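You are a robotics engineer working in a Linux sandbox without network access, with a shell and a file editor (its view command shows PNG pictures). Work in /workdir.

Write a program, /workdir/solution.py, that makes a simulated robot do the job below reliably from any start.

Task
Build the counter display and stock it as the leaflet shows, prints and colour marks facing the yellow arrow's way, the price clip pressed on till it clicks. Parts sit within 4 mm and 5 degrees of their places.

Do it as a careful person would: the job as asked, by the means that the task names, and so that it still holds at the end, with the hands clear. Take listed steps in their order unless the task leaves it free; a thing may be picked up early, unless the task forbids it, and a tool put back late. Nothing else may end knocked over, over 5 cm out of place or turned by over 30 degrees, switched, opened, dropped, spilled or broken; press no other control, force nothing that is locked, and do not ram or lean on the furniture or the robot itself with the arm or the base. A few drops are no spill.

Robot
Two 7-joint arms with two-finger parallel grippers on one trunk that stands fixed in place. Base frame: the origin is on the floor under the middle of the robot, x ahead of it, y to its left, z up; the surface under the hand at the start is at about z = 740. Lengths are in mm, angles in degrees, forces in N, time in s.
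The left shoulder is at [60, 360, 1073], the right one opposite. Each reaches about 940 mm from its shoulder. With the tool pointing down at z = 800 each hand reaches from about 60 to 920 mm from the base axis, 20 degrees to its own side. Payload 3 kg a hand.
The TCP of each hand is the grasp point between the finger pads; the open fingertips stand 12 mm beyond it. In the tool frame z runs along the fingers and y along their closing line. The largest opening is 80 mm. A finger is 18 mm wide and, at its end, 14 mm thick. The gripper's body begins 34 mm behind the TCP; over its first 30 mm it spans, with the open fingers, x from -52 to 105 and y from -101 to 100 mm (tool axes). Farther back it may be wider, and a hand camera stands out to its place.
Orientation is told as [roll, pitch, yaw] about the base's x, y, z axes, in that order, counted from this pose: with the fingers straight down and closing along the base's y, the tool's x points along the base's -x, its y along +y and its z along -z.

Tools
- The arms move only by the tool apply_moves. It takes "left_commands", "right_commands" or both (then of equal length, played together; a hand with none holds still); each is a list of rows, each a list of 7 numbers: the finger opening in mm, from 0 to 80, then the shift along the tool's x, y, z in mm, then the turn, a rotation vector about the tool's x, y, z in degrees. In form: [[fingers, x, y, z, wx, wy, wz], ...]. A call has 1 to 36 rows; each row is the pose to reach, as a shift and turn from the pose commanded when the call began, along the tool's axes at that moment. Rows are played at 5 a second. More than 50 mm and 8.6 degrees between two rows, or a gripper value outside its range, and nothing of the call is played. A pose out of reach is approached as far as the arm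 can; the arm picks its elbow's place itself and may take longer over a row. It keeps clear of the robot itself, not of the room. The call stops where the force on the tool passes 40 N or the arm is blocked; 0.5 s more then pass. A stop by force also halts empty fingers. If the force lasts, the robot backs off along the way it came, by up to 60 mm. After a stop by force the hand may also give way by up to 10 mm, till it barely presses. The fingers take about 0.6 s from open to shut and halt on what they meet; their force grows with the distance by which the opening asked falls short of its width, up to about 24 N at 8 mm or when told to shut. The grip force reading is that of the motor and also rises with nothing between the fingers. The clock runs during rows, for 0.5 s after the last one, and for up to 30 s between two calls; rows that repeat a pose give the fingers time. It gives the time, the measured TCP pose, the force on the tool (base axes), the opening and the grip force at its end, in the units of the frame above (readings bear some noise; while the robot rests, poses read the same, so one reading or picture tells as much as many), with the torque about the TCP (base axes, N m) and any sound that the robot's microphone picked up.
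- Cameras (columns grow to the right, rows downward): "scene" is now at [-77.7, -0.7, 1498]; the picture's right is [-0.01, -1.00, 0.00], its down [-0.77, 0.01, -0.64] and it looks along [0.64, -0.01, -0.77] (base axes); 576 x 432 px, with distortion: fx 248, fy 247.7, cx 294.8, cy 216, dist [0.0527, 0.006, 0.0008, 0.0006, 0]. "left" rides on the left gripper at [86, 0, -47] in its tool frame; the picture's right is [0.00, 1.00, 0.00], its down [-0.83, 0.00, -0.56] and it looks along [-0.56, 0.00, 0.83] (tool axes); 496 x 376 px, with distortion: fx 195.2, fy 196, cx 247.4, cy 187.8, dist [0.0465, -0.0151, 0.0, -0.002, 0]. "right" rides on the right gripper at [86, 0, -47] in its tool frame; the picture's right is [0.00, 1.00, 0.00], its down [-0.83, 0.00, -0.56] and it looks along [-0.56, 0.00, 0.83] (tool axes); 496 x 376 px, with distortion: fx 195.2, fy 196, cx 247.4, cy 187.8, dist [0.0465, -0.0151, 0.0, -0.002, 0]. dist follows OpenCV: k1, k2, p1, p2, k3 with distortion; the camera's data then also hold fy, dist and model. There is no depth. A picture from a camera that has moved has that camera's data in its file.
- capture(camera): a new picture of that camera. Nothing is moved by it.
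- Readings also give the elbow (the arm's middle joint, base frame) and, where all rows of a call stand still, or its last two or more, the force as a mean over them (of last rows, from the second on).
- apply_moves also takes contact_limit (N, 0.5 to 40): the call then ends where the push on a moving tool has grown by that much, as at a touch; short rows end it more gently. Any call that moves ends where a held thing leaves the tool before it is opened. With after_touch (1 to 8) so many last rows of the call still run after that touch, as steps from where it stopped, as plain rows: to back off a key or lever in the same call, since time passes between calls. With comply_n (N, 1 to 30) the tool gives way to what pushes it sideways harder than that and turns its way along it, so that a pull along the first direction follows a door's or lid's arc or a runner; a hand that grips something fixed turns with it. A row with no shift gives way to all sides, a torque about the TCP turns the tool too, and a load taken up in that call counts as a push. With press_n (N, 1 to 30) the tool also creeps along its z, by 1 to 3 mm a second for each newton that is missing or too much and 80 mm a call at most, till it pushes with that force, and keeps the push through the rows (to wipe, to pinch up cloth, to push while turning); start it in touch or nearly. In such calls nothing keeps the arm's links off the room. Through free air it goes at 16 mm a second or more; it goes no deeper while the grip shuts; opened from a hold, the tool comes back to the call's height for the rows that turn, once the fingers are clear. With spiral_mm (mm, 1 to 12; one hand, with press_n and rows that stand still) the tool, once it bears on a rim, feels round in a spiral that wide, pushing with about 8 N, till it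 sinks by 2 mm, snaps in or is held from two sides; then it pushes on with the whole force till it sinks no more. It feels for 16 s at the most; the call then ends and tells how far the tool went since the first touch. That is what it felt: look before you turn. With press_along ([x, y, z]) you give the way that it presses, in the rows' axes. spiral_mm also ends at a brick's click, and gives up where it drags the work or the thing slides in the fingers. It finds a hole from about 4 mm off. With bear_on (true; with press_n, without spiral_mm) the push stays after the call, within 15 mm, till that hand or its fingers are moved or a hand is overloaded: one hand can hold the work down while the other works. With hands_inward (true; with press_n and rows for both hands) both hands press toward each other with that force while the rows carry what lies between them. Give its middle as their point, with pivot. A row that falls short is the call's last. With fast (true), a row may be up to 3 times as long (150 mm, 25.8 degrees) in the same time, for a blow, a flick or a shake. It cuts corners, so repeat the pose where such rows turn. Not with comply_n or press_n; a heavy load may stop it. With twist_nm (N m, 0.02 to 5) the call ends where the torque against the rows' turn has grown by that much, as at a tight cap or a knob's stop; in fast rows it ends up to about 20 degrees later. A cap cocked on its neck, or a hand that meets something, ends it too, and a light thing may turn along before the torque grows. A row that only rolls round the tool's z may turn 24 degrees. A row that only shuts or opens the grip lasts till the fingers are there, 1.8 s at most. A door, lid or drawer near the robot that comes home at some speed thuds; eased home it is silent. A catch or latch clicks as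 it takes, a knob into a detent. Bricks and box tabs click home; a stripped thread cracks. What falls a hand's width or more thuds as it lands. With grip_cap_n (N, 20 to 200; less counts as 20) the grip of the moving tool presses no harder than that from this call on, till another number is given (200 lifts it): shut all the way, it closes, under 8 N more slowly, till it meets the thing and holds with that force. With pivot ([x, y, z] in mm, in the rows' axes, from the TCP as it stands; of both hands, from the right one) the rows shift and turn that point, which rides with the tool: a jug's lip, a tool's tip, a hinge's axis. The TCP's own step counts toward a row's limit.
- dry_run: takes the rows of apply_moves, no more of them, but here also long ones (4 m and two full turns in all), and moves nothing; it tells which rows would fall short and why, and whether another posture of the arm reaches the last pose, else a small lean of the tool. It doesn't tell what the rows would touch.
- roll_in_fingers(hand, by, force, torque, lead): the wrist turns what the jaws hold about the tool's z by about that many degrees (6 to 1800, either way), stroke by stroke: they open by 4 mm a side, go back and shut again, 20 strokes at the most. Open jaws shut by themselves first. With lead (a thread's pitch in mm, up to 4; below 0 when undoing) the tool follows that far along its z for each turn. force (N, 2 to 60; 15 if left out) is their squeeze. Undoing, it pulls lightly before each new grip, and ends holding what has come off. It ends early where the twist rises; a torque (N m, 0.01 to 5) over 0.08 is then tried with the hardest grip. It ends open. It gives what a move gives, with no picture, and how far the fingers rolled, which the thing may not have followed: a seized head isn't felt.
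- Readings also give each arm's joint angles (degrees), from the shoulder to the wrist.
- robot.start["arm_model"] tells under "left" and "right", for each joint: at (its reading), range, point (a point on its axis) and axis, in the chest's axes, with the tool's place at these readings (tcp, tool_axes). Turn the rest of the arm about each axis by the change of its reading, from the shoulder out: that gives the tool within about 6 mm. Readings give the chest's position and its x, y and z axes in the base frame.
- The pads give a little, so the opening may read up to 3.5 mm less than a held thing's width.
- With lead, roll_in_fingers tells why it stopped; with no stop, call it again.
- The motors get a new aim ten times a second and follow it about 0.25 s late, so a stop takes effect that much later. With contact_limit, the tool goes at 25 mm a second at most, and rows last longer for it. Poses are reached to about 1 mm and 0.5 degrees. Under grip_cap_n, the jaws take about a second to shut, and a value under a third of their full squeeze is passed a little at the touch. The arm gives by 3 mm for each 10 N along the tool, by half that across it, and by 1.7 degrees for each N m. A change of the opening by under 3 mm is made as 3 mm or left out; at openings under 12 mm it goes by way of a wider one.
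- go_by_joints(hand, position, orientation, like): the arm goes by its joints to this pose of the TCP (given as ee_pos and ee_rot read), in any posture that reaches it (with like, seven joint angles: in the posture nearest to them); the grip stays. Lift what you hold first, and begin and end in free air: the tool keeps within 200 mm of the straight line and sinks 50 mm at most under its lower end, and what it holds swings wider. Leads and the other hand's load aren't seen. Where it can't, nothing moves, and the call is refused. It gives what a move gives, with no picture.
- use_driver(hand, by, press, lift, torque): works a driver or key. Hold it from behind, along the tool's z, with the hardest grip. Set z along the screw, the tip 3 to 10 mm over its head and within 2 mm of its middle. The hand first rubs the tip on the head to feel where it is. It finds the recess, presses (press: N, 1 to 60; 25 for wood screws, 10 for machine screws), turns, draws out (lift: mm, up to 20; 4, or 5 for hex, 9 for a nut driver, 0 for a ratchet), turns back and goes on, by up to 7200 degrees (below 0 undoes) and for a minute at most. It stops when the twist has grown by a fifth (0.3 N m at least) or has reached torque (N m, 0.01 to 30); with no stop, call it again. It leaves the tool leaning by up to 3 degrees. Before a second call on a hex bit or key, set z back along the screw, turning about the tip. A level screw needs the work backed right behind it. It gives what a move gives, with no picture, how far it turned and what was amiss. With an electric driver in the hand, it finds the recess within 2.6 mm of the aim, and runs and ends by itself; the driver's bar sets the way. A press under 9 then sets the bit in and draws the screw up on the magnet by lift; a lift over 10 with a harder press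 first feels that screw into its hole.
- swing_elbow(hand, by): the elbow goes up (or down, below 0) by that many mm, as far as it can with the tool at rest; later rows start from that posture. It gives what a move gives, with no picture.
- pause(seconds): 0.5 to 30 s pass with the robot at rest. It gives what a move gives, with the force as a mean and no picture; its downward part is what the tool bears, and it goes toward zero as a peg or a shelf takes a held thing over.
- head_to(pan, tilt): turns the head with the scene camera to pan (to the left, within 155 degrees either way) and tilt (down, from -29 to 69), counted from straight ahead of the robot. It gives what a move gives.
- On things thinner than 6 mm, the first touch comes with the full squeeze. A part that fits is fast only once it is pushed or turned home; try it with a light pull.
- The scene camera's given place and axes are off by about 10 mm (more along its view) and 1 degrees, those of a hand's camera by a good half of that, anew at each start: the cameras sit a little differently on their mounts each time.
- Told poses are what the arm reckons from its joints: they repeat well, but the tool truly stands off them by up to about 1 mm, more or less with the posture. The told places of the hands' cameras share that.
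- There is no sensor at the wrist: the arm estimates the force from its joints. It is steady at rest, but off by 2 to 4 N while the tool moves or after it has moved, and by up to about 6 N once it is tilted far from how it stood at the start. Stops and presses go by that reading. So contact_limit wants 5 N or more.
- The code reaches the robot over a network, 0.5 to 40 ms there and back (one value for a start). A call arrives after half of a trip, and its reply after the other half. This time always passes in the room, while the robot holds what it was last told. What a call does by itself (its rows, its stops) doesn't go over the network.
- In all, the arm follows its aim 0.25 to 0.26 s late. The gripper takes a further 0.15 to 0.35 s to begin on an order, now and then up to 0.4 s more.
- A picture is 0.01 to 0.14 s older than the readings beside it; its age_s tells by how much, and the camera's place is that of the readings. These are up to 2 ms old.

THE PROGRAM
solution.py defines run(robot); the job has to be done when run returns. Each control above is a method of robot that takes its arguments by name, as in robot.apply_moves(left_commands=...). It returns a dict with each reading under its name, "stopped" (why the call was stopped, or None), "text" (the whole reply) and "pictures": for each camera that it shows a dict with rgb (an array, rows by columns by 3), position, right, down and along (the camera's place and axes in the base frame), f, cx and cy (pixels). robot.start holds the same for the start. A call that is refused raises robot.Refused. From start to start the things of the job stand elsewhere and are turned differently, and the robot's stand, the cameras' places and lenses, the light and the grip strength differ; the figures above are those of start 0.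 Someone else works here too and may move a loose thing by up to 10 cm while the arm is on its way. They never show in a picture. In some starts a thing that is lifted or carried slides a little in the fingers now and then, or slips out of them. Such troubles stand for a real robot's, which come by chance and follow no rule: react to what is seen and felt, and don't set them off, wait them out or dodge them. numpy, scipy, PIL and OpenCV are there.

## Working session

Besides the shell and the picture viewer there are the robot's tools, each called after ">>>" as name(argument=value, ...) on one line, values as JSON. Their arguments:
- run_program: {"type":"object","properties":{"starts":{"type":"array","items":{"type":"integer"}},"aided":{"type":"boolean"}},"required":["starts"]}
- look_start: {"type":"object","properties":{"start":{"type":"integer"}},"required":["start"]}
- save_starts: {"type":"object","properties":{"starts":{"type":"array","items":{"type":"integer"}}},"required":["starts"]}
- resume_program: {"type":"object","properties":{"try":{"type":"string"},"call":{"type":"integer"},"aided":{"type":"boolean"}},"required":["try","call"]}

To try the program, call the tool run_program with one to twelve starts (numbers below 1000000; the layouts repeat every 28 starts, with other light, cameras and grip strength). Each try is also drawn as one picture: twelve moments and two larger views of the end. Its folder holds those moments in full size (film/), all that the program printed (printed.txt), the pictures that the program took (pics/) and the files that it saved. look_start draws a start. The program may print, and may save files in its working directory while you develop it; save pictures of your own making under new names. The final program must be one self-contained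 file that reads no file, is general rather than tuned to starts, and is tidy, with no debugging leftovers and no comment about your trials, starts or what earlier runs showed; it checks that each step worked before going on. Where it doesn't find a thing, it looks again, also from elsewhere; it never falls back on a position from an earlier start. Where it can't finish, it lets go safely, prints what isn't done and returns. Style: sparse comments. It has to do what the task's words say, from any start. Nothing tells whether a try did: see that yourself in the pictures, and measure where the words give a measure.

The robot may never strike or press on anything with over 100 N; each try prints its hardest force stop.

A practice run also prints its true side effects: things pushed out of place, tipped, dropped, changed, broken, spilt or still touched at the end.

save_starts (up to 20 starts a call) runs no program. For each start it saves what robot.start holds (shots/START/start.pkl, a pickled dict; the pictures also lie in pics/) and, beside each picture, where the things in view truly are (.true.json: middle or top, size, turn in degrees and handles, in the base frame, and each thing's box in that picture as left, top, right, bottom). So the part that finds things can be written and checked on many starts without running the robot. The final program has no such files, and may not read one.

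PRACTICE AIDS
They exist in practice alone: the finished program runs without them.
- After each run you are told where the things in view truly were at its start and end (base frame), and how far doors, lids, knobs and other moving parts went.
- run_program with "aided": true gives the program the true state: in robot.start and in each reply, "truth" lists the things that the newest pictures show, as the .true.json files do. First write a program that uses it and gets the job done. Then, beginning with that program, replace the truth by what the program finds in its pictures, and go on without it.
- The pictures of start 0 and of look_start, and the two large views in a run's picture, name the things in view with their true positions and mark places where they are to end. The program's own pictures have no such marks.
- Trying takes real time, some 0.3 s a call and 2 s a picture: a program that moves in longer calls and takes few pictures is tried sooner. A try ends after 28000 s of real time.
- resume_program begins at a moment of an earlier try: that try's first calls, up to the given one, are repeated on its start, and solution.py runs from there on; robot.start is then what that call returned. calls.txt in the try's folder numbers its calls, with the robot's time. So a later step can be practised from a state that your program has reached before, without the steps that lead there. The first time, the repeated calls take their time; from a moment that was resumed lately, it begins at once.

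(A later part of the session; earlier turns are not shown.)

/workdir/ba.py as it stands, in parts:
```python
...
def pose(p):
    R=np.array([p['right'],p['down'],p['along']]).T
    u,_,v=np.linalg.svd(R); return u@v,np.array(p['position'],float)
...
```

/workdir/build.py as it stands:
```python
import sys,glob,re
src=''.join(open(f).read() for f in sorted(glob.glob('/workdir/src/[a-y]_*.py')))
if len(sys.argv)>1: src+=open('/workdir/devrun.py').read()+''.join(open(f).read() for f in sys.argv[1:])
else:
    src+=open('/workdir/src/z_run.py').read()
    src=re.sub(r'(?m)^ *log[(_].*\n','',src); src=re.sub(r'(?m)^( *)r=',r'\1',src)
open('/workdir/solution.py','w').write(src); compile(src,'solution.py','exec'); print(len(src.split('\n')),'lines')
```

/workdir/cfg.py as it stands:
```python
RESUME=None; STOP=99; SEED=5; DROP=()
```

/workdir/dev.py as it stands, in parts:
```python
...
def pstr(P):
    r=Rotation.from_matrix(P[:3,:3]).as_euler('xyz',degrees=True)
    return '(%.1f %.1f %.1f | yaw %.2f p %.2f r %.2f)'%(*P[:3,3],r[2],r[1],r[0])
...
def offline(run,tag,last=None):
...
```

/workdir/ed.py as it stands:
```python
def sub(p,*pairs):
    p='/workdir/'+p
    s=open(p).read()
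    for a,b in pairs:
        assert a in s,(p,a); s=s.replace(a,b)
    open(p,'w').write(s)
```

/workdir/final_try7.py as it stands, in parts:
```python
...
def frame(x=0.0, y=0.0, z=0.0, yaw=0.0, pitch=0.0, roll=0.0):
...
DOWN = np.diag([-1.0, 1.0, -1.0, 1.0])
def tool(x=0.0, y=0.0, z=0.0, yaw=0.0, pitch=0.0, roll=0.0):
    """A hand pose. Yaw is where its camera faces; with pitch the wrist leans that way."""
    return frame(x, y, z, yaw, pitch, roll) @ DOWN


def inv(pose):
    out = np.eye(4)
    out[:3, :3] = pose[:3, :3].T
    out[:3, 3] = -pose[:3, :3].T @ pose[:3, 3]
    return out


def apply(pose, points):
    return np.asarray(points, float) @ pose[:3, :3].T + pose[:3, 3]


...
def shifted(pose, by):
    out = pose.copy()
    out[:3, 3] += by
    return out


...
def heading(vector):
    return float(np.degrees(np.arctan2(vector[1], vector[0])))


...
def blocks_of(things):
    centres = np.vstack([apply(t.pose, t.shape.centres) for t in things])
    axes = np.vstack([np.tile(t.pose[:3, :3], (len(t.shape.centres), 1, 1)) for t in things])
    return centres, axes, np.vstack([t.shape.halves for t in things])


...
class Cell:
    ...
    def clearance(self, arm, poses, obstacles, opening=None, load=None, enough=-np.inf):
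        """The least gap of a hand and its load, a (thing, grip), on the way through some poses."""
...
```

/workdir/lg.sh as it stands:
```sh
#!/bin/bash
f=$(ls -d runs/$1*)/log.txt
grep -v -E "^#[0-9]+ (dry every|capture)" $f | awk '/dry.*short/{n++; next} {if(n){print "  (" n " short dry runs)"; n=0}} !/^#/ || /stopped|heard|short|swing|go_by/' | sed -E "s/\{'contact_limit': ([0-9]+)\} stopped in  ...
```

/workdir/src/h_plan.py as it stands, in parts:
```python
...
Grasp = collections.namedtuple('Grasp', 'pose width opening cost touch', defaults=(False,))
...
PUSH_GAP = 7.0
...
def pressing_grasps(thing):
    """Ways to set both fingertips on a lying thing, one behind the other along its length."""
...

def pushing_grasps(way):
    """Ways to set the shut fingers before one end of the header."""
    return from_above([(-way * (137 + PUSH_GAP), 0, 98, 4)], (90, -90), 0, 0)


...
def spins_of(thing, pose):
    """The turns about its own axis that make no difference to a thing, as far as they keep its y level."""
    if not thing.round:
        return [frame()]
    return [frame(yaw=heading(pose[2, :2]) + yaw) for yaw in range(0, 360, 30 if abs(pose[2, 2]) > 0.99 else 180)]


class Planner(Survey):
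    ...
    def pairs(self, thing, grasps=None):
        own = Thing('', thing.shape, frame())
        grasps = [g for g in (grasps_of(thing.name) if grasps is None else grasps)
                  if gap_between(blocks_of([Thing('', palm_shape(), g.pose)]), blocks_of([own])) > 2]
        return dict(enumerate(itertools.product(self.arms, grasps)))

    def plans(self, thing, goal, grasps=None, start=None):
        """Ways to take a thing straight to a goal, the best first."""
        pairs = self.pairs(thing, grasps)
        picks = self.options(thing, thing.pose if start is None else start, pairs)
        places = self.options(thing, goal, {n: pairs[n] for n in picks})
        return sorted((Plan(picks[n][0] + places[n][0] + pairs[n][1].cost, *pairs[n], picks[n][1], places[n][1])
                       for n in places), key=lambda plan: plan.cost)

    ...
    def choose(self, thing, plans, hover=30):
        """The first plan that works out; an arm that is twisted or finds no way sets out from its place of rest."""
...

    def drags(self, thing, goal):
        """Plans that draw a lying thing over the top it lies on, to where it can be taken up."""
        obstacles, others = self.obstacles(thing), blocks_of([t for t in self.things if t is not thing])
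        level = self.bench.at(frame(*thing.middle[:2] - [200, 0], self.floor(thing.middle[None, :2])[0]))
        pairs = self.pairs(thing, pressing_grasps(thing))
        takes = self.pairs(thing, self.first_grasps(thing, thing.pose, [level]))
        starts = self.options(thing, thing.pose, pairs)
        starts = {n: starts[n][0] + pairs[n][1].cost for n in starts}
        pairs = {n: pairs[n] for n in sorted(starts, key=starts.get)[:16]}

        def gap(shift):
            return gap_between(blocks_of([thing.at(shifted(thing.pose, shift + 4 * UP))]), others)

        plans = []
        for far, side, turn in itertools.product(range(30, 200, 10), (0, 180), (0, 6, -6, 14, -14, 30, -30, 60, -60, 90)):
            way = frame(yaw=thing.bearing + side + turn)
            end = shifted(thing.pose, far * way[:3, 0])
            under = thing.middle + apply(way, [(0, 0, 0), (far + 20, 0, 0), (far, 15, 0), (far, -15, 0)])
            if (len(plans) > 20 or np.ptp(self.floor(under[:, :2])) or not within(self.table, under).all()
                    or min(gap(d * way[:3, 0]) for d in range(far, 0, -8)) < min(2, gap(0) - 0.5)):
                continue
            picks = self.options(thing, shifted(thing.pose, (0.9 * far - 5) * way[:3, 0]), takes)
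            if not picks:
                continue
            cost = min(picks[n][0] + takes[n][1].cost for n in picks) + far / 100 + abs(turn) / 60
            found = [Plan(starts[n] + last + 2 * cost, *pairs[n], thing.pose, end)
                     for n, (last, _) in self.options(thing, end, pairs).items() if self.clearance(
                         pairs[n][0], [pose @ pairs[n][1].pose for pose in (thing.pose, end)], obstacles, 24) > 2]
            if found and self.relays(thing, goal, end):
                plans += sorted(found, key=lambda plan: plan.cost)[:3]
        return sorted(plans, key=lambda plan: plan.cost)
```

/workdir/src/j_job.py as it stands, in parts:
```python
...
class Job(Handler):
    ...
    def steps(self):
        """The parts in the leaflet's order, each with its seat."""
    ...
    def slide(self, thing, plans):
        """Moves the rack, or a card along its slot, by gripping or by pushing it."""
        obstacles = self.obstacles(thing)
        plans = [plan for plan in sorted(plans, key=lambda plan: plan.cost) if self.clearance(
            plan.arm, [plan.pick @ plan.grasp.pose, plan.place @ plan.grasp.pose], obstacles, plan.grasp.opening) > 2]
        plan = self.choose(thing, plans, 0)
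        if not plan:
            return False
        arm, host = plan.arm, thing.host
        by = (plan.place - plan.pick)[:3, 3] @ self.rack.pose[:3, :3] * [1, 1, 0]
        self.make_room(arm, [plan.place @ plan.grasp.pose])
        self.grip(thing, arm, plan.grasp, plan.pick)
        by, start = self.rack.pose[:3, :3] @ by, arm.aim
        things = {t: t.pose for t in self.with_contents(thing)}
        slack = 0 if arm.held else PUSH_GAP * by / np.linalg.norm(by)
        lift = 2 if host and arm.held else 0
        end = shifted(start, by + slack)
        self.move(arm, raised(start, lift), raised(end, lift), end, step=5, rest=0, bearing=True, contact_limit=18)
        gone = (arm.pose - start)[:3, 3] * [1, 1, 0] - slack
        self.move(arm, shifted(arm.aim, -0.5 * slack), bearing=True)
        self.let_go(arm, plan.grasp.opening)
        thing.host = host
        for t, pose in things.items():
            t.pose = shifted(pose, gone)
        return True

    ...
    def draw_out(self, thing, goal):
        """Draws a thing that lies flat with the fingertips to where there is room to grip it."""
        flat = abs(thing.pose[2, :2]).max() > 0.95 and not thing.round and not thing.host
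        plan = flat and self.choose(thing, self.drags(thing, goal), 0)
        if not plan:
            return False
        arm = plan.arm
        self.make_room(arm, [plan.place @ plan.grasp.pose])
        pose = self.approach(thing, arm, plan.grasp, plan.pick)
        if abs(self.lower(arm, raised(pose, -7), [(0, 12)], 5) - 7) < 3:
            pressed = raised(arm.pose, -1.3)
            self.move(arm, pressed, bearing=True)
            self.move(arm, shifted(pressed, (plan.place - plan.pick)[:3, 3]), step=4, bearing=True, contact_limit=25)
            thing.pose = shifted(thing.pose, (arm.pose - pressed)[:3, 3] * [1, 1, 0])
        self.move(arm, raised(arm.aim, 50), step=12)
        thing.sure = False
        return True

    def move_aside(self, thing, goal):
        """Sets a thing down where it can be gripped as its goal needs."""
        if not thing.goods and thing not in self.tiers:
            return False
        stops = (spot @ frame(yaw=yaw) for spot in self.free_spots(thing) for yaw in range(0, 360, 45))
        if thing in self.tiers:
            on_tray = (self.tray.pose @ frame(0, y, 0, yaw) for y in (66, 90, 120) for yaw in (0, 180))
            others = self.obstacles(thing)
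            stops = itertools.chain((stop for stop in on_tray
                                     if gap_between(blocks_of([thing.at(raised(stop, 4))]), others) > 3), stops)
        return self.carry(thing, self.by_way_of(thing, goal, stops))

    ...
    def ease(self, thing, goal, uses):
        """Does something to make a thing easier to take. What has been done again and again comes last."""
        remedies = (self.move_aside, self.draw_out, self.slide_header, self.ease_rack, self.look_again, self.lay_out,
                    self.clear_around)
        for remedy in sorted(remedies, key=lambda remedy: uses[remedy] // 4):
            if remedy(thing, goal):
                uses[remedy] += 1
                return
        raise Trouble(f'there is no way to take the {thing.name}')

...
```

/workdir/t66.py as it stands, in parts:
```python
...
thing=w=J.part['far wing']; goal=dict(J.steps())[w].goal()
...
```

```bash
cd /workdir && python - <<'E'
from ed import sub
sub('src/h_plan.py',
('''def pushing_grasps(way):
''','''def raking_grasps(thing, way):
    """Ways to set the fingertips down behind a lying thing, to draw it toward a heading."""
    ahead = frame(*thing.middle, way)
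    behind = inv(thing.pose) @ ahead @ frame(apply(inv(ahead), thing.corners)[:, 0].min() - PUSH_GAP, 0, -7)
    return [Grasp(behind @ tool(0, 0, 0, 90 - 90 * side, side * lean) @ frame(9 * side, 0, -12), 0, 12, (lean / 20) ** 2)
            for side in (1, -1) for lean in (0, 8, 15, 22, 28)]


def pushing_grasps(way):
'''),
('''    def drags(self, thing, goal):
        """Plans that draw a lying thing over the top it lies on, to where it can be taken up."""
''','''    def drags(self, thing, goal, grasps, headings):
        """Plans that draw a lying thing over the top it lies on, to where it can be taken up."""
'''),
('''self.pairs(thing, pressing_grasps(thing))''','''self.pairs(thing, grasps)'''),
('''        for far, side, turn in itertools.product(range(30, 200, 10), (0, 180), (0, 6, -6, 14, -14, 30, -30, 60, -60, 90)):
            way = frame(yaw=thing.bearing + side + turn)
''','''        for far, (toward, turn) in itertools.product(range(30, 200, 10), headings):
            way = frame(yaw=toward + turn)
'''),
('''for pose in (thing.pose, end)], obstacles, 24) > 2]''','''for pose in (thing.pose, end)], obstacles, grasps[0].opening) > 2]'''))
sub('src/j_job.py',
('''        plan = flat and self.choose(thing, self.drags(thing, goal), 0)
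''','''        headings = itertools.product((thing.bearing, thing.bearing + 180), (0, 6, -6, 14, -14, 30, -30, 60, -60, 90))
        plan = flat and self.choose(thing, self.drags(thing, goal, pressing_grasps(thing), headings), 0)
'''),
('''    def move_aside(self, thing, goal):
''','''    def rake_out(self, thing, goal):
        """Draws fallen goods sideways, with the fingertips behind them, to where there is room to grip them."""
        if not thing.goods or thing.host or thing.pose[2, 2] > 0.9:
            return False
        thing.pose, thing.sure = thing.pose @ spins_of(thing, thing.pose)[0], False
        return self.slide(thing, [plan for way in (thing.bearing - 90, thing.bearing + 90)
                                  for plan in self.drags(thing, goal, raking_grasps(thing, way), [(way, 0)])])

    def move_aside(self, thing, goal):
'''),
('''                    self.clear_around)''','''                    self.rake_out, self.clear_around)'''),
('''"""Moves the rack, or a card along its slot, by gripping or by pushing it."""''','''"""Moves a thing along what it rests on, by gripping or by pushing it."""'''))
E
grep -n "def with_contents" -A6 src/*.py; grep -n "\.sure" src/*.py
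cat > t202.py <<'E'
from dev import *
J=offline('071_start293',99)
t=J.part['green serum']
seat=[s for th,s in J.steps() if th is t][0]; goal=seat.goal()
P0=t.pose
for dy in (20,10,0,-10,-20):
    t.pose=shifted(P0,[0,dy,0]); t.pose=t.pose@spins_of(t,t.pose)[0]; t0=time.time()
    ps=sorted([plan for way in (t.bearing - 90, t.bearing + 90) for plan in J.drags(t, goal, raking_grasps(t, way), [(way, 0)])],key=lambda p:p.cost)
    print(dy,len(ps),'%.1fs'%(time.time()-t0))
    for p in ps[:2]: print('  ',p.arm.name,'%.1f'%p.cost,pstr(p.pick@p.grasp.pose@DOWN),(p.place-p.pick)[:3,3],J.clearance(p.arm,[p.pick@p.grasp.pose],blocks_of([t]),12))
E
python t202.py; cat xa.py; grep -n "" runs/071_start293/calls.txt | sed -n 520,560p | cut -c1-100
```

```text
src/g_survey.py:104:    def with_contents(self, thing):
src/g_survey.py-105-        return [thing] + [t for t in self.things if t.host is thing]
src/g_survey.py-106-
src/g_survey.py-107-    def freedoms(self, things, scale=1.0):
src/g_survey.py-108-        """Each thing may move in its own way, and with what holds it."""
src/g_survey.py-109-        hosts = {t.host or t for t in things}
src/g_survey.py-110-        return ([on_table(self.with_contents(host), 2 * scale, scale) for host in self.things if host in hosts]
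src/g_survey.py:25:        self.sure, self.askew, self.reviewed, self.examined = True, False, False, False
src/g_survey.py:207:            pair[0].sure = True
src/g_survey.py:347:        thing.sure = len(gains) < 2 or gains[0][0] - gains[1][0] > 30 + 0.01 * gains[0][0]
src/g_survey.py:363:            if thing.sure:
src/g_survey.py:365:        thing.sure = thing.examined = True
src/g_survey.py:450:                    return None if thing in holders and whole.sure else self.examine(thing, views)
src/j_job.py:133:        thing.sure = False
src/j_job.py:140:        thing.pose, thing.sure = thing.pose @ spins_of(thing, thing.pose)[0], False
src/j_job.py:169:        thing.sure, thing.askew = False, not thing.resting(thing.pose)
src/j_job.py:205:        elif not thing.host and not thing.sure:
20 14 18.4s
   right 9.2 (560.7 -149.2 770.9 | yaw 90.69 p -28.00 r -0.00) [  0.73 -60.     0.  ] -4.607667348885986
   right 9.4 (560.7 -149.2 770.9 | yaw 90.69 p -28.00 r -0.00) [  0.85 -69.99   0.  ] -4.607667348885986
10 22 14.4s
   right 8.0 (560.7 -157.7 770.6 | yaw 90.69 p -22.00 r -0.00) [  0.6 -50.    0. ] -2.302311936987039
   right 8.2 (560.7 -157.7 770.6 | yaw 90.69 p -22.00 r -0.00) [  0.73 -60.     0.  ] -2.302311936987039
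0 21 9.4s
   right 7.0 (560.7 -165.9 770.0 | yaw 90.69 p -15.00 r 0.00) [  0.48 -40.     0.  ] 0.4035182680092966
   right 7.2 (560.7 -165.9 770.0 | yaw 90.69 p -15.00 r 0.00) [  0.6 -50.    0. ] 0.4035182680092966
-10 21 9.0s
   right 6.3 (560.7 -174.3 769.2 | yaw 90.69 p -8.00 r -0.00) [  0.36 -30.     0.  ] 3.0884252483288837
   right 6.4 (560.7 -172.5 768.1 | yaw 90.69 p 0.00 r 0.00) [  0.36 -30.     0.  ] 5.079962072694003
-20 21 9.1s
   right 6.0 (560.7 -182.5 768.1 | yaw 90.69 p 0.00 r 0.00) [  0.36 -30.     0.  ] 5.079962072694031
   right 6.2 (560.7 -182.5 768.1 | yaw 90.69 p 0.00 r 0.00) [  0.48 -40.     0.  ] 5.079962072694031
_load=load_state
def load_state(J,path):
    _load(J,path)
    for a in J.arms: a.aim=a.pose; a.asked=round(a.opening)
520:520 867.7 s dry_run
521:521 871.0 s apply_moves
522:522 872.0 s pause
523:523 872.2 s dry_run
524:524 877.7 s apply_moves
525:525 879.4 s apply_moves
526:526 879.4 s capture
527:527 879.7 s dry_run
528:528 883.2 s apply_moves
529:529 883.2 s capture
530:530 886.4 s dry_run
531:531 888.7 s apply_moves
532:532 888.8 s capture
533:533 894.0 s dry_run
534:534 899.1 s apply_moves
535:535 899.1 s capture
536:536 899.3 s dry_run
537:537 903.2 s apply_moves
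538:538 903.2 s capture
539:539 906.5 s dry_run
540:540 909.2 s apply_moves
541:541 909.2 s capture
542:542 915.4 s dry_run
543:543 920.5 s apply_moves
544:544 920.5 s capture
545:545 920.7 s dry_run
546:546 924.6 s apply_moves
547:547 924.6 s capture
548:548 928.2 s dry_run
549:549 931.0 s apply_moves
550:550 931.0 s capture
551:551 936.3 s dry_run
552:552 939.4 s apply_moves
553:553 939.4 s capture
554:554 939.6 s dry_run
555:555 942.9 s apply_moves
556:556 942.9 s capture
557:557 946.1 s dry_run
558:558 948.6 s apply_moves
559:559 948.6 s capture
560:560 953.8 s dry_run
```

```bash
cd /workdir && echo "RESUME=('071_start293',11); STOP=11; SEED=5; DROP=()" > cfg.py && python build.py cfg.py devstate.py xa.py x3.py && ls -d runs/071_start293* && cat x3.py | head -30
```

```text
2896 lines
runs/071_start293
def run(robot):
    J=Job(Spy(robot).fill() if RESUME else Spy(robot))
    try:
        if RESUME: load_state(J,'/workdir/runs/%s/state_%d.pkl'%RESUME); J.robot.n+=2
        else: J.survey()
        for i,(thing,seat) in enumerate(J.steps()):
            if RESUME and i<RESUME[1]: continue
            if i>STOP: break
            save_state(J,i); log('== step',i,thing.name,'call',J.robot.n)
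            J.install(thing,seat)
        else:
            save_state(J,50); log('== step 50 inspect call',J.robot.n)
            log('NOTE inspect',[t.name for t in J.inspect()])
            J.stand_down(); log('DONE')
    except Exception as e: log('FAIL',repr(e),' < '.join('%s:%d'%(f.name,f.lineno) for f in traceback.extract_tb(e.__traceback__)[::-1])); save_state(J,99)
```

>>> resume_program(try="071_start293", call=532)

```text
start 293: the program ran to its end; ended at 1022 s after 79 calls; force stops 0; side effects: none; picture: runs/072_start293/film.png
truly, at the start (base frame, mm): display base middle [531.0, 8.0, 758.0], turned -78.0 degrees; stepped wing middle [551.0, 391.0, 849.0], turned -102.0 degrees; stepped wing middle [543.0, 357.0, 849.0], turned -102.0 degrees; back brace middle [528.0, 288.0, 777.0], turned -12.0 degrees; header card middle [536.0, 322.0, 799.0], turned -12.0 degrees; round topper middle [439.0, 251.0, 785.0], turned -12.0 degrees; lip balm tier middle [598.0, -291.0, 762.0], turned -89.0 degrees; lip balm carton middle [404.0, -295.0, 785.0], turned -89.0 degrees; lip balm carton middle [402.0, -183.0, 785.0], turned -89.0 degrees; lip balm carton middle [477.0, -469.0, 776.0], turned 39.0 degrees; serum tier middle [664.0, -290.0, 762.0], turned -89.0 degrees; serum bottle middle [405.0, -351.0, 788.0], turned -89.0 degrees; serum bottle middle [463.0, -327.0, 788.0], turned -89.0 degrees; serum bottle middle [403.0, -239.0, 788.0], turned -89.0 degrees; cream tier middle [532.0, -293.0, 762.0], turned -89.0 degrees; cream carton middle [601.0, -487.0, 782.0], turned 174.0 degrees
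truly, at the end (base frame, mm): display base middle [532.0, 8.0, 758.0], turned -78.0 degrees; stepped wing middle [566.0, -99.0, 844.0], turned -78.0 degrees; stepped wing middle [520.0, 119.0, 844.0], turned -78.0 degrees; back brace middle [625.0, 27.0, 812.0], turned -78.0 degrees; header card middle [634.0, 303.0, 799.0], turned -11.0 degrees; round topper middle [439.0, 251.0, 785.0], turned -12.0 degrees; lip balm tier middle [476.0, -4.0, 793.0], turned -78.0 degrees; lip balm carton middle [404.0, -295.0, 785.0], turned -89.0 degrees; lip balm carton middle [402.0, -183.0, 785.0], turned -89.0 degrees; lip balm carton middle [477.0, -469.0, 776.0], turned 39.0 degrees; serum tier middle [524.0, 6.0, 829.0], turned -78.0 degrees; serum bottle middle [511.0, 71.0, 861.0], turned 117.0 degrees; serum bottle middle [524.0, 5.0, 861.0], turned -137.0 degrees; serum bottle middle [403.0, -239.0, 788.0], turned -89.0 degrees; cream tier middle [572.0, 17.0, 865.0], turned -78.0 degrees; cream carton middle [558.0, 82.0, 900.0], turned -78.0 degrees
Looking again, as the green serum is not where it was.
```

```bash
cd /workdir && ./lg.sh 072_start293 170 | grep -v "search\|turns\|tumbled" | head -40
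```

```text
== step 11 green serum call 483
 plan green serum right 0.9 (0.0 0.0 70.5 | 0.0 -18.0 0.0) of 47
 recheck green serum 0.02 [ 1.6 0.1 0. 0. 0. -0. ]
 MOVED the green serum is not where it was
#491 go_by r t908 n0 [430.2, -570.4, 1140.0] [0.1, 0.3, -0.2] w 32.0 F [1.2, -0.2, -2.3] {'hand': 'right'} 
 found green serum 1205 0.52 0.65 (522.2 -193.3 763.1 | 90.3 0.0 90.0) 
 found green serum 2312 0.53 0.57 (522.1 -193.2 763.1 | 90.6 0.0 90.0) 
 plan green serum right 7.0 (6.9 -26.7 38.9 | -75.0 0.0 -90.0) of 21
 cross 0.35
 recheck green serum 0.38 [ 0. -1.1 0.1 -0.8 -0. -0. ]
 found green serum 1489 0.53 0.61 (523.0 -234.1 763.1 | 89.5 0.0 90.0) 
 plan green serum right 4.2 (0.0 -0.0 26.0 | 0.0 -90.0 180.0) of 10
 recheck green serum 0.57 [ 0. 0. -0.9 -0. 0.1 0. ]
 held still 0.54 0.08 0.50 slid 0.53 0.09 0.53 [-2.6 0.3 0.7 0. 1.1 0.4]
 sight green serum [-2.6 0.5 0.6 0. 0.9 0.5] green s 0.56/158
 taker sees [-0.8 0.4 0.2 0. 0.1 -0. ] (np.float64(0.5139024055690682), 65)
 held still 0.61 0.08 0.54 slid 0.59 0.08 0.58 [-0.5 0.1 2. 0.2 -0.1 -0. ]
 sight green serum [-0.1 0.2 1.8 0.1 -0.3 -0. ] green s 0.58/78 base 0.34/456 cream t 0.64/422 lip bal 0.70/244 serum t 0.64/205
 cross 0.41
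 held still 0.90 0.31 0.60 slid 0.86 0.31 0.61 [-0. 0.2 0. 0. -0.3 0. ]
 sight green serum [-0.2 0.1 0.1 0. -0.2 -0. ] green s 0.61/83 base 0.34/481 cream t 0.63/443 lip bal 0.73/248 serum t 0.64/214
 cross 0.38
 lowered green serum left 0.4
 held still 0.65 0.23 0.45 slid 0.61 0.23 0.46 [-0.1 -0. 0.1 0. -0. -0. ]
 sight green serum [-0. 0. 0.1 0. -0. -0. ] green s 0.49/35 base 0.44/413 cream t 0.52/588 lip bal 0.72/221 serum t 0.61/216
 cross 0.43
 sits green serum [0.3 0.2 0.1 0.3 0. 0. ]
 placed green serum 0.70/8
 sits green serum [0.2 0.1 0.2 0.9 0. 0. ]
```

```bash
cd /workdir && for s in 290 295; do echo "#### $s"; ./lg.sh 071_start$s 200 | grep -v "search\|turns\|tumbled\|held still\|cross\|sight\|sits\|placed" | grep -B6 -A6 "no free way"; done | head -70; cat src/f_cell.py | sed -n 60,230p
```

```text
#### 290
 WORK FREE left [232.8 -90.4 852.2] [-185.3 29.5 -2.9] [25. 25.] [-72.9 -15. 146.2 141.5 -50. 26.9 -64.4]
 WORK FREE left [214.9 -67.4 923.8] [-210.6 20.5 0.7] [25. 25.] [-69.6 5.7 137.6 152.4 -47.7 21.2 -99.6]
 WORK FREE left [ 232.7 -53.9 1009.4] [-177.1 12.3 3.4] [25. 25.] [-68.5 19.8 138.8 145.8 -33.1 47.3 -84. ]
 WORK FREE left [ 242.9 -92.7 1080.5] [-177.6 30.4 0.4] [25. 25.] [-63. 16.2 142.4 133.8 -45.7 63.2 -74.6]
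 WORK FREE left [ 244.8 -54. 1152.4] [-164.8 25.8 2.6] [25. 25.] [-60.5 26.8 143.1 129.5 -42.4 79.2 -68.4]
 (4 short dry runs)
 TROUBLE there is no free way for the left hand
 still there base 0.22 0.45
 (8 short dry runs)
#589 swing l t972 n0 [433.0, 619.2, 1100.6] [-63.8, 25.9, 2.6] w 21.1 F [0.4, -1.5, 1.1] {'hand': 'left', 'by': 200} 
 (4 short dry runs)
 WORK FREE left [ 431.6 620. 1100. ] [-63.8 25.8 2.7] [25. 25.] [-159. 25.5 138.5 134.9 -45.1 72.8 -64.7]
 WORK FREE left [ 390.6 679.9 1128.2] [-69.4 16.7 -0.5] [25. 25.] [-147.3 42.2 123.7 129.6 -50.9 83.7 -74.9]
 WORK FREE left [ 405.1 726.5 1182.6] [-68.1 22.2 2.2] [25. 25.] [-145.3 37.5 122.5 120. -53.7 85.3 -79.2]
 (4 short dry runs)
 TROUBLE there is no free way for the left hand
#606 apply l t990 n13 [274.1, -150.4, 810.0] [-179.0, 39.7, 0.9] w 21.1 F [1.3, -0.3, 2.7] cl6 STOP row 9
 set down pink lip balm left -0.2
#614 go_by l t1006 n0 [429.8, 570.1, 1139.7] [0.0, 0.0, -0.1] w 35.0 F [0.3, -1.7, 1.0] {'hand': 'left'} 
 still there base 0.40 0.39
 plan pink lip balm left 3.7 (0.0 0.0 61.0 | 90.0 -9.0 0.0) of 52
 recheck pink lip balm 0.85 [ 0.4 -0.5 -0. -0. 0. -0.1]
#### 295
 found clip 1708 0.32 0.81 (480.7 241.6 754.4 | 164.9 0.0 90.0) 
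 found clip 3304 0.25 0.83 (480.6 241.9 754.4 | 164.9 -0.0 90.0) 
 plan clip left 5.1 (-46.0 13.7 -7.2 | -150.0 0.0 90.0) of 12
 recheck clip 0.84 [-0.7 0. -0.1 0. 0.2 0. ]
#120 apply l t217 n15 [523.3, 222.6, 766.8] [-14.8, 30.2, -0.2] w 22.9 F [2.8, 1.1, -1.1] cl5 STOP row 15
#129 swing r t235 n0 [429.6, -569.4, 1139.8] [0.2, 0.2, -0.1] w 26.5 F [0.7, 0.0, -0.1] {'hand': 'right', 'by': 200} 
 TROUBLE there is no free way for the right hand
#135 apply l t251 n13 [679.6, 195.6, 759.2] [45.3, 29.7, 1.0] w 14.0 F [-0.8, -1.5, -0.3] cl6 STOP row 8
 set down clip left 0.2
 found clip 2581 0.59 0.72 (641.5 168.3 745.4 | -135.1 0.0 90.0) 
 found clip 5011 0.56 0.74 (641.7 168.3 745.4 | -135.1 0.0 90.0) 
#152 go_by l t283 n0 [430.2, 569.8, 1140.1] [-0.2, 0.0, 0.0] w 79.7 F [0.5, 1.2, 0.2] {'hand': 'left'} 
 plan clip left 3.2 (-46.0 12.7 -7.2 | 15.0 0.0 -90.0) of 13
            if stopped:
                arm.aim, arm.moves = arm.pose, 0
            else:
                arm.moves += not bearing
                arm.aim = part[-1] if bearing else between(part[-1], arm.pose, max(0.2, 1 / arm.moves))
            if stopped and arm.held:
                self.note(self.robot.pause(seconds=0.5))
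            self.check_grip()
            if stopped:
                return stopped
        return None

    def check_grip(self):
        for arm in self.arms:
            if arm.held and arm.opening < max(0.45 * arm.width, arm.width - 7):
                raise Moved(arm.release(), 'has left the fingers')

    def fingers(self, arm, opening, **options):
        arm.asked = opening
        self.note(self.robot.apply_moves(**self.rows(arm, [arm.aim] * 2), **options))

    def in_reach(self, arm, poses):
        way = arm.steps([arm.aim, *poses], 2000, 70)
        try:
            return 'fall short' not in self.robot.dry_run(**self.rows(arm, way[:36]))['text']
        except self.robot.Refused:
            return False

    def obstacles(self, *without):
        return blocks_of([self.bench] + [t for t in self.things if t not in without])

    def around(self, arm, *without):
        """All that an arm has to keep clear of."""
        other = self.other(arm)
        things = [t for t in self.things if t not in (arm.held, other.held, *without)]
        return blocks_of([self.bench, *things, *self.body(other)])

    def body(self, arm):
        return [arm.hand(), arm.forearm(arm.joints)] + [arm.held] * bool(arm.held)

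    def clearance(self, arm, poses, obstacles, opening=None, load=None, enough=-np.inf):
        """The least gap of a hand and its load, a (thing, grip), on the way through some poses."""
        least, skip = np.inf, 0
        for pose in [poses[0], *arm.steps(poses, 5.0, 2.0)]:
            skip -= 1
            if skip < 0:
                moving = [arm.hand(pose, opening)] + ([load[0].at(pose @ load[1])] if load else [])
                gap = gap_between(blocks_of(moving), obstacles)
                least, skip = min(least, gap), int((gap - 12) / 8)
                if least < enough:
                    break
        return least

    def elbow_room(self, arm, joints):
        return gap_between(blocks_of([arm.forearm(joints)]), self.obstacles(arm.held))

    def routes(self, arm, start, goal, obstacles, opening=None, load=None):
        """Free ways between two poses: straight, or up, across and down, or else grown at random from both ends."""
        def free(need, *poses):
            return self.clearance(arm, poses, obstacles, opening, load, need) >= need

        def passable(*way):
            postures = (arm.posture(pose)[0] for pose in arm.steps([way[0], *way], 70, 35))
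            return free(14, *way) and all(joints is not None and self.elbow_room(arm, joints) > 5 for joints in postures)

        def rises(end, need, lowest):
            ups = (arm.eased(at_height(end, height)) for height in np.arange(lowest, 1290, 18))
            return itertools.takewhile(lambda up: free(min(3, need), end, up), ups)

        first, last = (self.clearance(arm, [end], obstacles, opening, load) - 0.6 for end in (start, goal))
        need = min(14, first, last)
        if (need > 7 or apart(start, goal)[0] < 25) and free(need, start, goal):
            yield [goal]
        lowest = max(start[2, 3], goal[2, 3]) + 5
        for up, over in zip(rises(start, first, lowest), rises(goal, last, lowest)):
            middle = arm.steps([up, over], np.linalg.norm((up - over)[:3, 3]) / 1.9 + 1, 400)[0]
            out = (middle[:3, 3] - arm.shoulder) * [1, 1, 0]
            for way in ([up, over], [up, shifted(middle, out * (480 / np.linalg.norm(out) - 1)), over]):
                if passable(*way):
                    yield [*way, goal]
        random = np.random.default_rng(0)
        trees = [[[end]] + [[end, up] for up in rises(end, need, end[2, 3] + 20)]
                 for end, need in ((start, first), (goal, last))]
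        for side in (0, 1) * 120:
            way = trees[side][random.integers(len(trees[side]))]
            pose = tool(*random.normal(way[-1][:3, 3], (110, 110, 50)),
                        *random.normal(arm.angles(way[-1]) * [1, 0.6, 0.3], (35, 10, 0)))
            if pose[0, 3] > 280 and passable(way[-1], pose):
                trees[side].append([*way, pose])
                mate = min(trees[1 - side], key=lambda other: np.dot(apart(other[-1], pose), (1, 2)))
                if passable(pose, mate[-1]):
                    yield [*way, pose, *mate[::-1]][::1 - 2 * side][1:]

    def go(self, arm, goal, **options):
        """Takes a hand, with what it holds, to a pose by a free way. Gives whether it got there."""
        load = arm.held and (arm.held, arm.grip)
        for way in itertools.islice(self.routes(arm, arm.aim, goal, self.around(arm), load=load), 4):
            if self.in_reach(arm, way):
                stopped = self.move(arm, *way, **options)
                if stopped and stopped != 'fell short':
                    raise Trouble(f'the {arm.name} hand was stopped on its way: {stopped}')
                return not stopped
        return False

    def travel(self, arm, goal, **options):
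        """Goes to a pose; if need be the other hand gives way, the elbow rises, or the hand sets out from elsewhere."""
        self.make_room(arm, [goal])
        if self.go(arm, goal, **options):
            return
        afresh = self.work_free if arm.held else self.park
        for remedy, which in ((self.park, self.other(arm)), (self.raise_elbow, arm), (afresh, arm)):
            remedy(which)
            if self.go(arm, goal, **options):
                return
        raise Trouble(f'there is no free way for the {arm.name} hand')

    def work_free(self, arm):
        """Takes a hand that is hemmed in or wedged up and outward, by whatever small moves it can make."""
        other, load = self.other(arm), arm.held and (arm.held, arm.grip)
        around = self.obstacles(arm.held, other.held), blocks_of(self.body(other))
        random = np.random.default_rng(0)

        def gaps(*poses):
            return np.minimum([self.clearance(arm, poses, obstacles, load=load) for obstacles in around], 25)

        def worth(pose):
            return 2 * gaps(pose).sum() + min(pose[2, 3], 1190) + 0.4 * pose[1, 3] * arm.side

        for _ in range(20):
            here, needs = arm.aim, np.minimum(gaps(arm.aim) - 1, 10)
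            log('  WORK FREE',arm.name,here[:3,3],arm.angles(here),gaps(here),arm.joints)
            if here[2, 3] > 1150 and needs.min() == 10:
                return
            poses = [tool(*random.normal(here[:3, 3], 30), *random.normal(arm.angles(here) * [1, 0.9, 0.9], (15, 8, 3)))
                     for _ in range(80)]
            step = next((pose for pose in sorted(poses, key=worth, reverse=True)
                         if (gaps(here, pose) > needs).all() and self.in_reach(arm, [pose])), None)
            if step is None:
                return
            self.move(arm, step, rest=0, contact_limit=10)

    def swing_out(self, arm):
        """Takes a hand with its load up and round to its own side."""
        about = frame(*arm.shoulder[:2])
        turn = frame(yaw=35 * arm.side - heading(arm.aim[:3, 3] - arm.shoulder))
        self.travel(arm, arm.eased(about @ turn @ inv(about) @ at_height(arm.aim, 1100)))

    def raise_elbow(self, arm):
        try:
            self.note(self.robot.swing_elbow(hand=arm.name, by=200))
        except self.robot.Refused:
            pass

    def gap_to_other(self, arm, poses):
        """How near a hand, its load and its forearm come to the other arm in these poses."""
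        mine = [arm.hand(pose, 80) for pose in poses] + [arm.held.at(pose @ arm.grip) for pose in poses if arm.held]
        mine += [arm.forearm(joints) for joints, _ in map(arm.posture, poses) if joints is not None]
        return gap_between(blocks_of(mine), blocks_of(self.body(self.other(arm))))

    def make_room(self, arm, poses):
        if self.gap_to_other(arm, poses) < 18:
            self.park(self.other(arm))

    def park(self, arm, first=True):
        """Takes an empty hand out of the way, if need be after the other, and straightens its arm's posture."""
        goal = tool(430, 570 * arm.side, 1140)
        if arm.held:
            return
        if apart(arm.aim, goal)[0] > 10 and not self.go(arm, goal):
            if first:
                self.park(self.other(arm), False)
```

```bash
cd /workdir && ./lg.sh 071_start290 200 | grep -v "search\|turns\|tumbled\|held still\|cross\|sits\|placed" | sed -n '/== step 13/,/== step 14/p' | head -40; sed -n 230,295p src/f_cell.py
```

```text
== step 13 pink lip balm call 528
 plan pink lip balm left 9.0 (0.0 0.0 61.0 | -90.0 40.0 0.0) of 1
 recheck pink lip balm 0.71 [ 1.1 -0.2 0. 0. 0. -1. ]
 (8 short dry runs)
#552 swing l t929 n0 [275.0, -151.3, 824.5] [-179.7, 39.9, -0.3] w 21.1 F [1.3, 0.8, 0.6] {'hand': 'left', 'by': 200} 
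 (4 short dry runs)
 WORK FREE left [ 274.1 -150.4 823.9] [-179.6 40. 0. ] [ 2. 25.] [-87.4 -27.2 160.7 126.3 -62.4 34.3 -48.6]
 WORK FREE left [232.8 -90.4 852.2] [-185.3 29.5 -2.9] [25. 25.] [-72.9 -15. 146.2 141.5 -50. 26.9 -64.4]
 WORK FREE left [214.9 -67.4 923.8] [-210.6 20.5 0.7] [25. 25.] [-69.6 5.7 137.6 152.4 -47.7 21.2 -99.6]
 WORK FREE left [ 232.7 -53.9 1009.4] [-177.1 12.3 3.4] [25. 25.] [-68.5 19.8 138.8 145.8 -33.1 47.3 -84. ]
 WORK FREE left [ 242.9 -92.7 1080.5] [-177.6 30.4 0.4] [25. 25.] [-63. 16.2 142.4 133.8 -45.7 63.2 -74.6]
 WORK FREE left [ 244.8 -54. 1152.4] [-164.8 25.8 2.6] [25. 25.] [-60.5 26.8 143.1 129.5 -42.4 79.2 -68.4]
 (4 short dry runs)
 TROUBLE there is no free way for the left hand
 still there base 0.22 0.45
 (8 short dry runs)
#589 swing l t972 n0 [433.0, 619.2, 1100.6] [-63.8, 25.9, 2.6] w 21.1 F [0.4, -1.5, 1.1] {'hand': 'left', 'by': 200} 
 (4 short dry runs)
 WORK FREE left [ 431.6 620. 1100. ] [-63.8 25.8 2.7] [25. 25.] [-159. 25.5 138.5 134.9 -45.1 72.8 -64.7]
 WORK FREE left [ 390.6 679.9 1128.2] [-69.4 16.7 -0.5] [25. 25.] [-147.3 42.2 123.7 129.6 -50.9 83.7 -74.9]
 WORK FREE left [ 405.1 726.5 1182.6] [-68.1 22.2 2.2] [25. 25.] [-145.3 37.5 122.5 120. -53.7 85.3 -79.2]
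 (4 short dry runs)
 TROUBLE there is no free way for the left hand
 sight pink lip balm [0.3 0.3 0.6 0.3 0.4 0.1] pink li 0.67/104
#606 apply l t990 n13 [274.1, -150.4, 810.0] [-179.0, 39.7, 0.9] w 21.1 F [1.3, -0.3, 2.7] cl6 STOP row 9
 set down pink lip balm left -0.2
#614 go_by l t1006 n0 [429.8, 570.1, 1139.7] [0.0, 0.0, -0.1] w 35.0 F [0.3, -1.7, 1.0] {'hand': 'left'} 
 still there base 0.40 0.39
 plan pink lip balm left 3.7 (0.0 0.0 61.0 | 90.0 -9.0 0.0) of 52
 recheck pink lip balm 0.85 [ 0.4 -0.5 -0. -0. 0. -0.1]
 sight pink lip balm [-0.8 0.4 0.4 -0.3 0.3 0.1] pink li 0.85/194
#638 apply l t1059 n12 [611.1, 80.3, 800.9] [-179.7, -9.0, -0.4] w 21.1 F [-0.7, -1.4, 2.6] cl6 STOP row 8
 set down pink lip balm left -0.1
#646 go_by l t1075 n0 [429.6, 569.7, 1140.2] [-0.1, 0.0, 0.1] w 36.0 F [-1.0, -0.8, 0.5] {'hand': 'left'} 
 plan pink lip balm right 2.4 (0.0 0.0 61.0 | 90.0 -18.0 0.0) of 7
 recheck pink lip balm 0.78 [0.9 1.1 0. 0. 0. 0.1]
 sight pink lip balm [ 0.2 -0.1 -0.2 0.5 0.5 0. ] pink li 0.80/242 base 0.44/372 cream t 0.57/221 lip bal 0.76/667 serum t 0.71/510
 lowered pink lip balm left 0.5
 sight pink lip balm [ 0. -0. -0. -0. 0. 0.] pink li 0.74/205 base 0.38/460 cream t 0.74/131 lip bal 0.76/758 serum t 0.58/366
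== step 14 green lip balm call 673
                self.park(self.other(arm), False)
            if not (first and self.go(arm, goal)):
                self.work_free(arm)
                self.go(arm, goal)
        clear = not self.other(arm).held or self.gap_to_other(arm, [arm.aim, goal]) > 35
        if clear and arm.pose[2, 3] > 1100 and (arm.wound > 35 or apart(arm.aim, goal)[0] > 10):
            try:
                self.note(self.robot.go_by_joints(hand=arm.name, position=goal[:3, 3].tolist(), orientation=[0, 0, 0],
                                                  like=arm.posture(goal)[0].tolist()))
                arm.aim, arm.moves = arm.pose, 0
            except self.robot.Refused:
                pass

    def picture(self, arm):
        picture = self.robot.capture(camera=arm.name)['pictures'][arm.name]
        other = self.other(arm)
        arm.settle(camera_pose(picture) @ inv(arm.camera))
        return View(picture, arm.name, arm.mount, [arm.hand(), other.hand(), other.forearm(other.joints)], self.table)

    def viewpoints(self, arm, points, distance, azimuth=None, dip=55, either=False, extra=(), keep_off=()):
        """Free hand poses that show these points, the best first. Extra things count as being there."""
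        target = (points.min(0) + points.max(0)) / 2
        extra = list(extra)
        there = [t for t in self.things if t.name not in [e.name for e in extra]] + extra
        obstacles = blocks_of([self.bench, *there, *keep_off])
        options = []
        for turn, down, far in itertools.product(range(0, 360, 15), (20, 30, 42, 55, 68, 80), (1.0, 1.2, 1.45, 1.75, 2.1)):
            off = 0 if azimuth is None else abs(wrap(turn - azimuth))
            off = min(off, 180 - off) if either else off
            options.append(((off / 45) ** 2 + ((down - dip) / 30) ** 2 + 2.5 * (far - 1), turn, down, far))
        found = []
        for cost, turn, down, far in sorted(options):
            if len(found) > 5 and cost > found[2][0]:
                break
            pose = watching(target, distance * far, turn, down)
            joints, strain = arm.posture(pose)
            hand = arm.hand(pose, 80)
            if strain > 2 or gap_between(blocks_of([hand, arm.forearm(joints)]), obstacles) < 22:
                continue
            eye = apply(pose, CAMERA)
            span = np.linalg.norm(points - eye, axis=1)
            rays = (points - eye) / span[:, None]
            local = rays @ frame(0, 0, 0, turn, down)[:3, :3]
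            shown = (abs(local[:, 1:]) < local[:, :1] * [1.15, 0.87]).all(1)
            shown &= cast(eye, rays, [*there, hand])[0] > span - 5
            found.append((cost + strain + 7 * (1 - shown.mean()) + apart(arm.aim, pose)[1] / 400, pose))
            found.sort(key=lambda option: option[0])
        return [pose for _, pose in found]

    def aim_at(self, arm, points, distance, **wishes):
        """Takes a hand to a good place for a picture of these points."""
        if arm.wound > 70:
            self.park(arm)
        for pose in self.viewpoints(arm, np.asarray(points), distance, **wishes)[:4]:
            try:
                self.travel(arm, pose, rest=2)
            except Trouble:
                continue
            if arm.asked < 80:
                self.fingers(arm, 80)
            return
        raise Trouble(f'the {arm.name} hand finds no place to look from')

    def look(self, arm, points, distance, **wishes):
        self.aim_at(arm, points, distance, **wishes)
        return self.picture(arm)
```

```bash
cd /workdir && cp -r src src_bak11 && echo "RESUME=None; STOP=99; SEED=5; DROP=()" > cfg.py && python build.py cfg.py devstate.py x3.py
```

```text
2892 lines
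```

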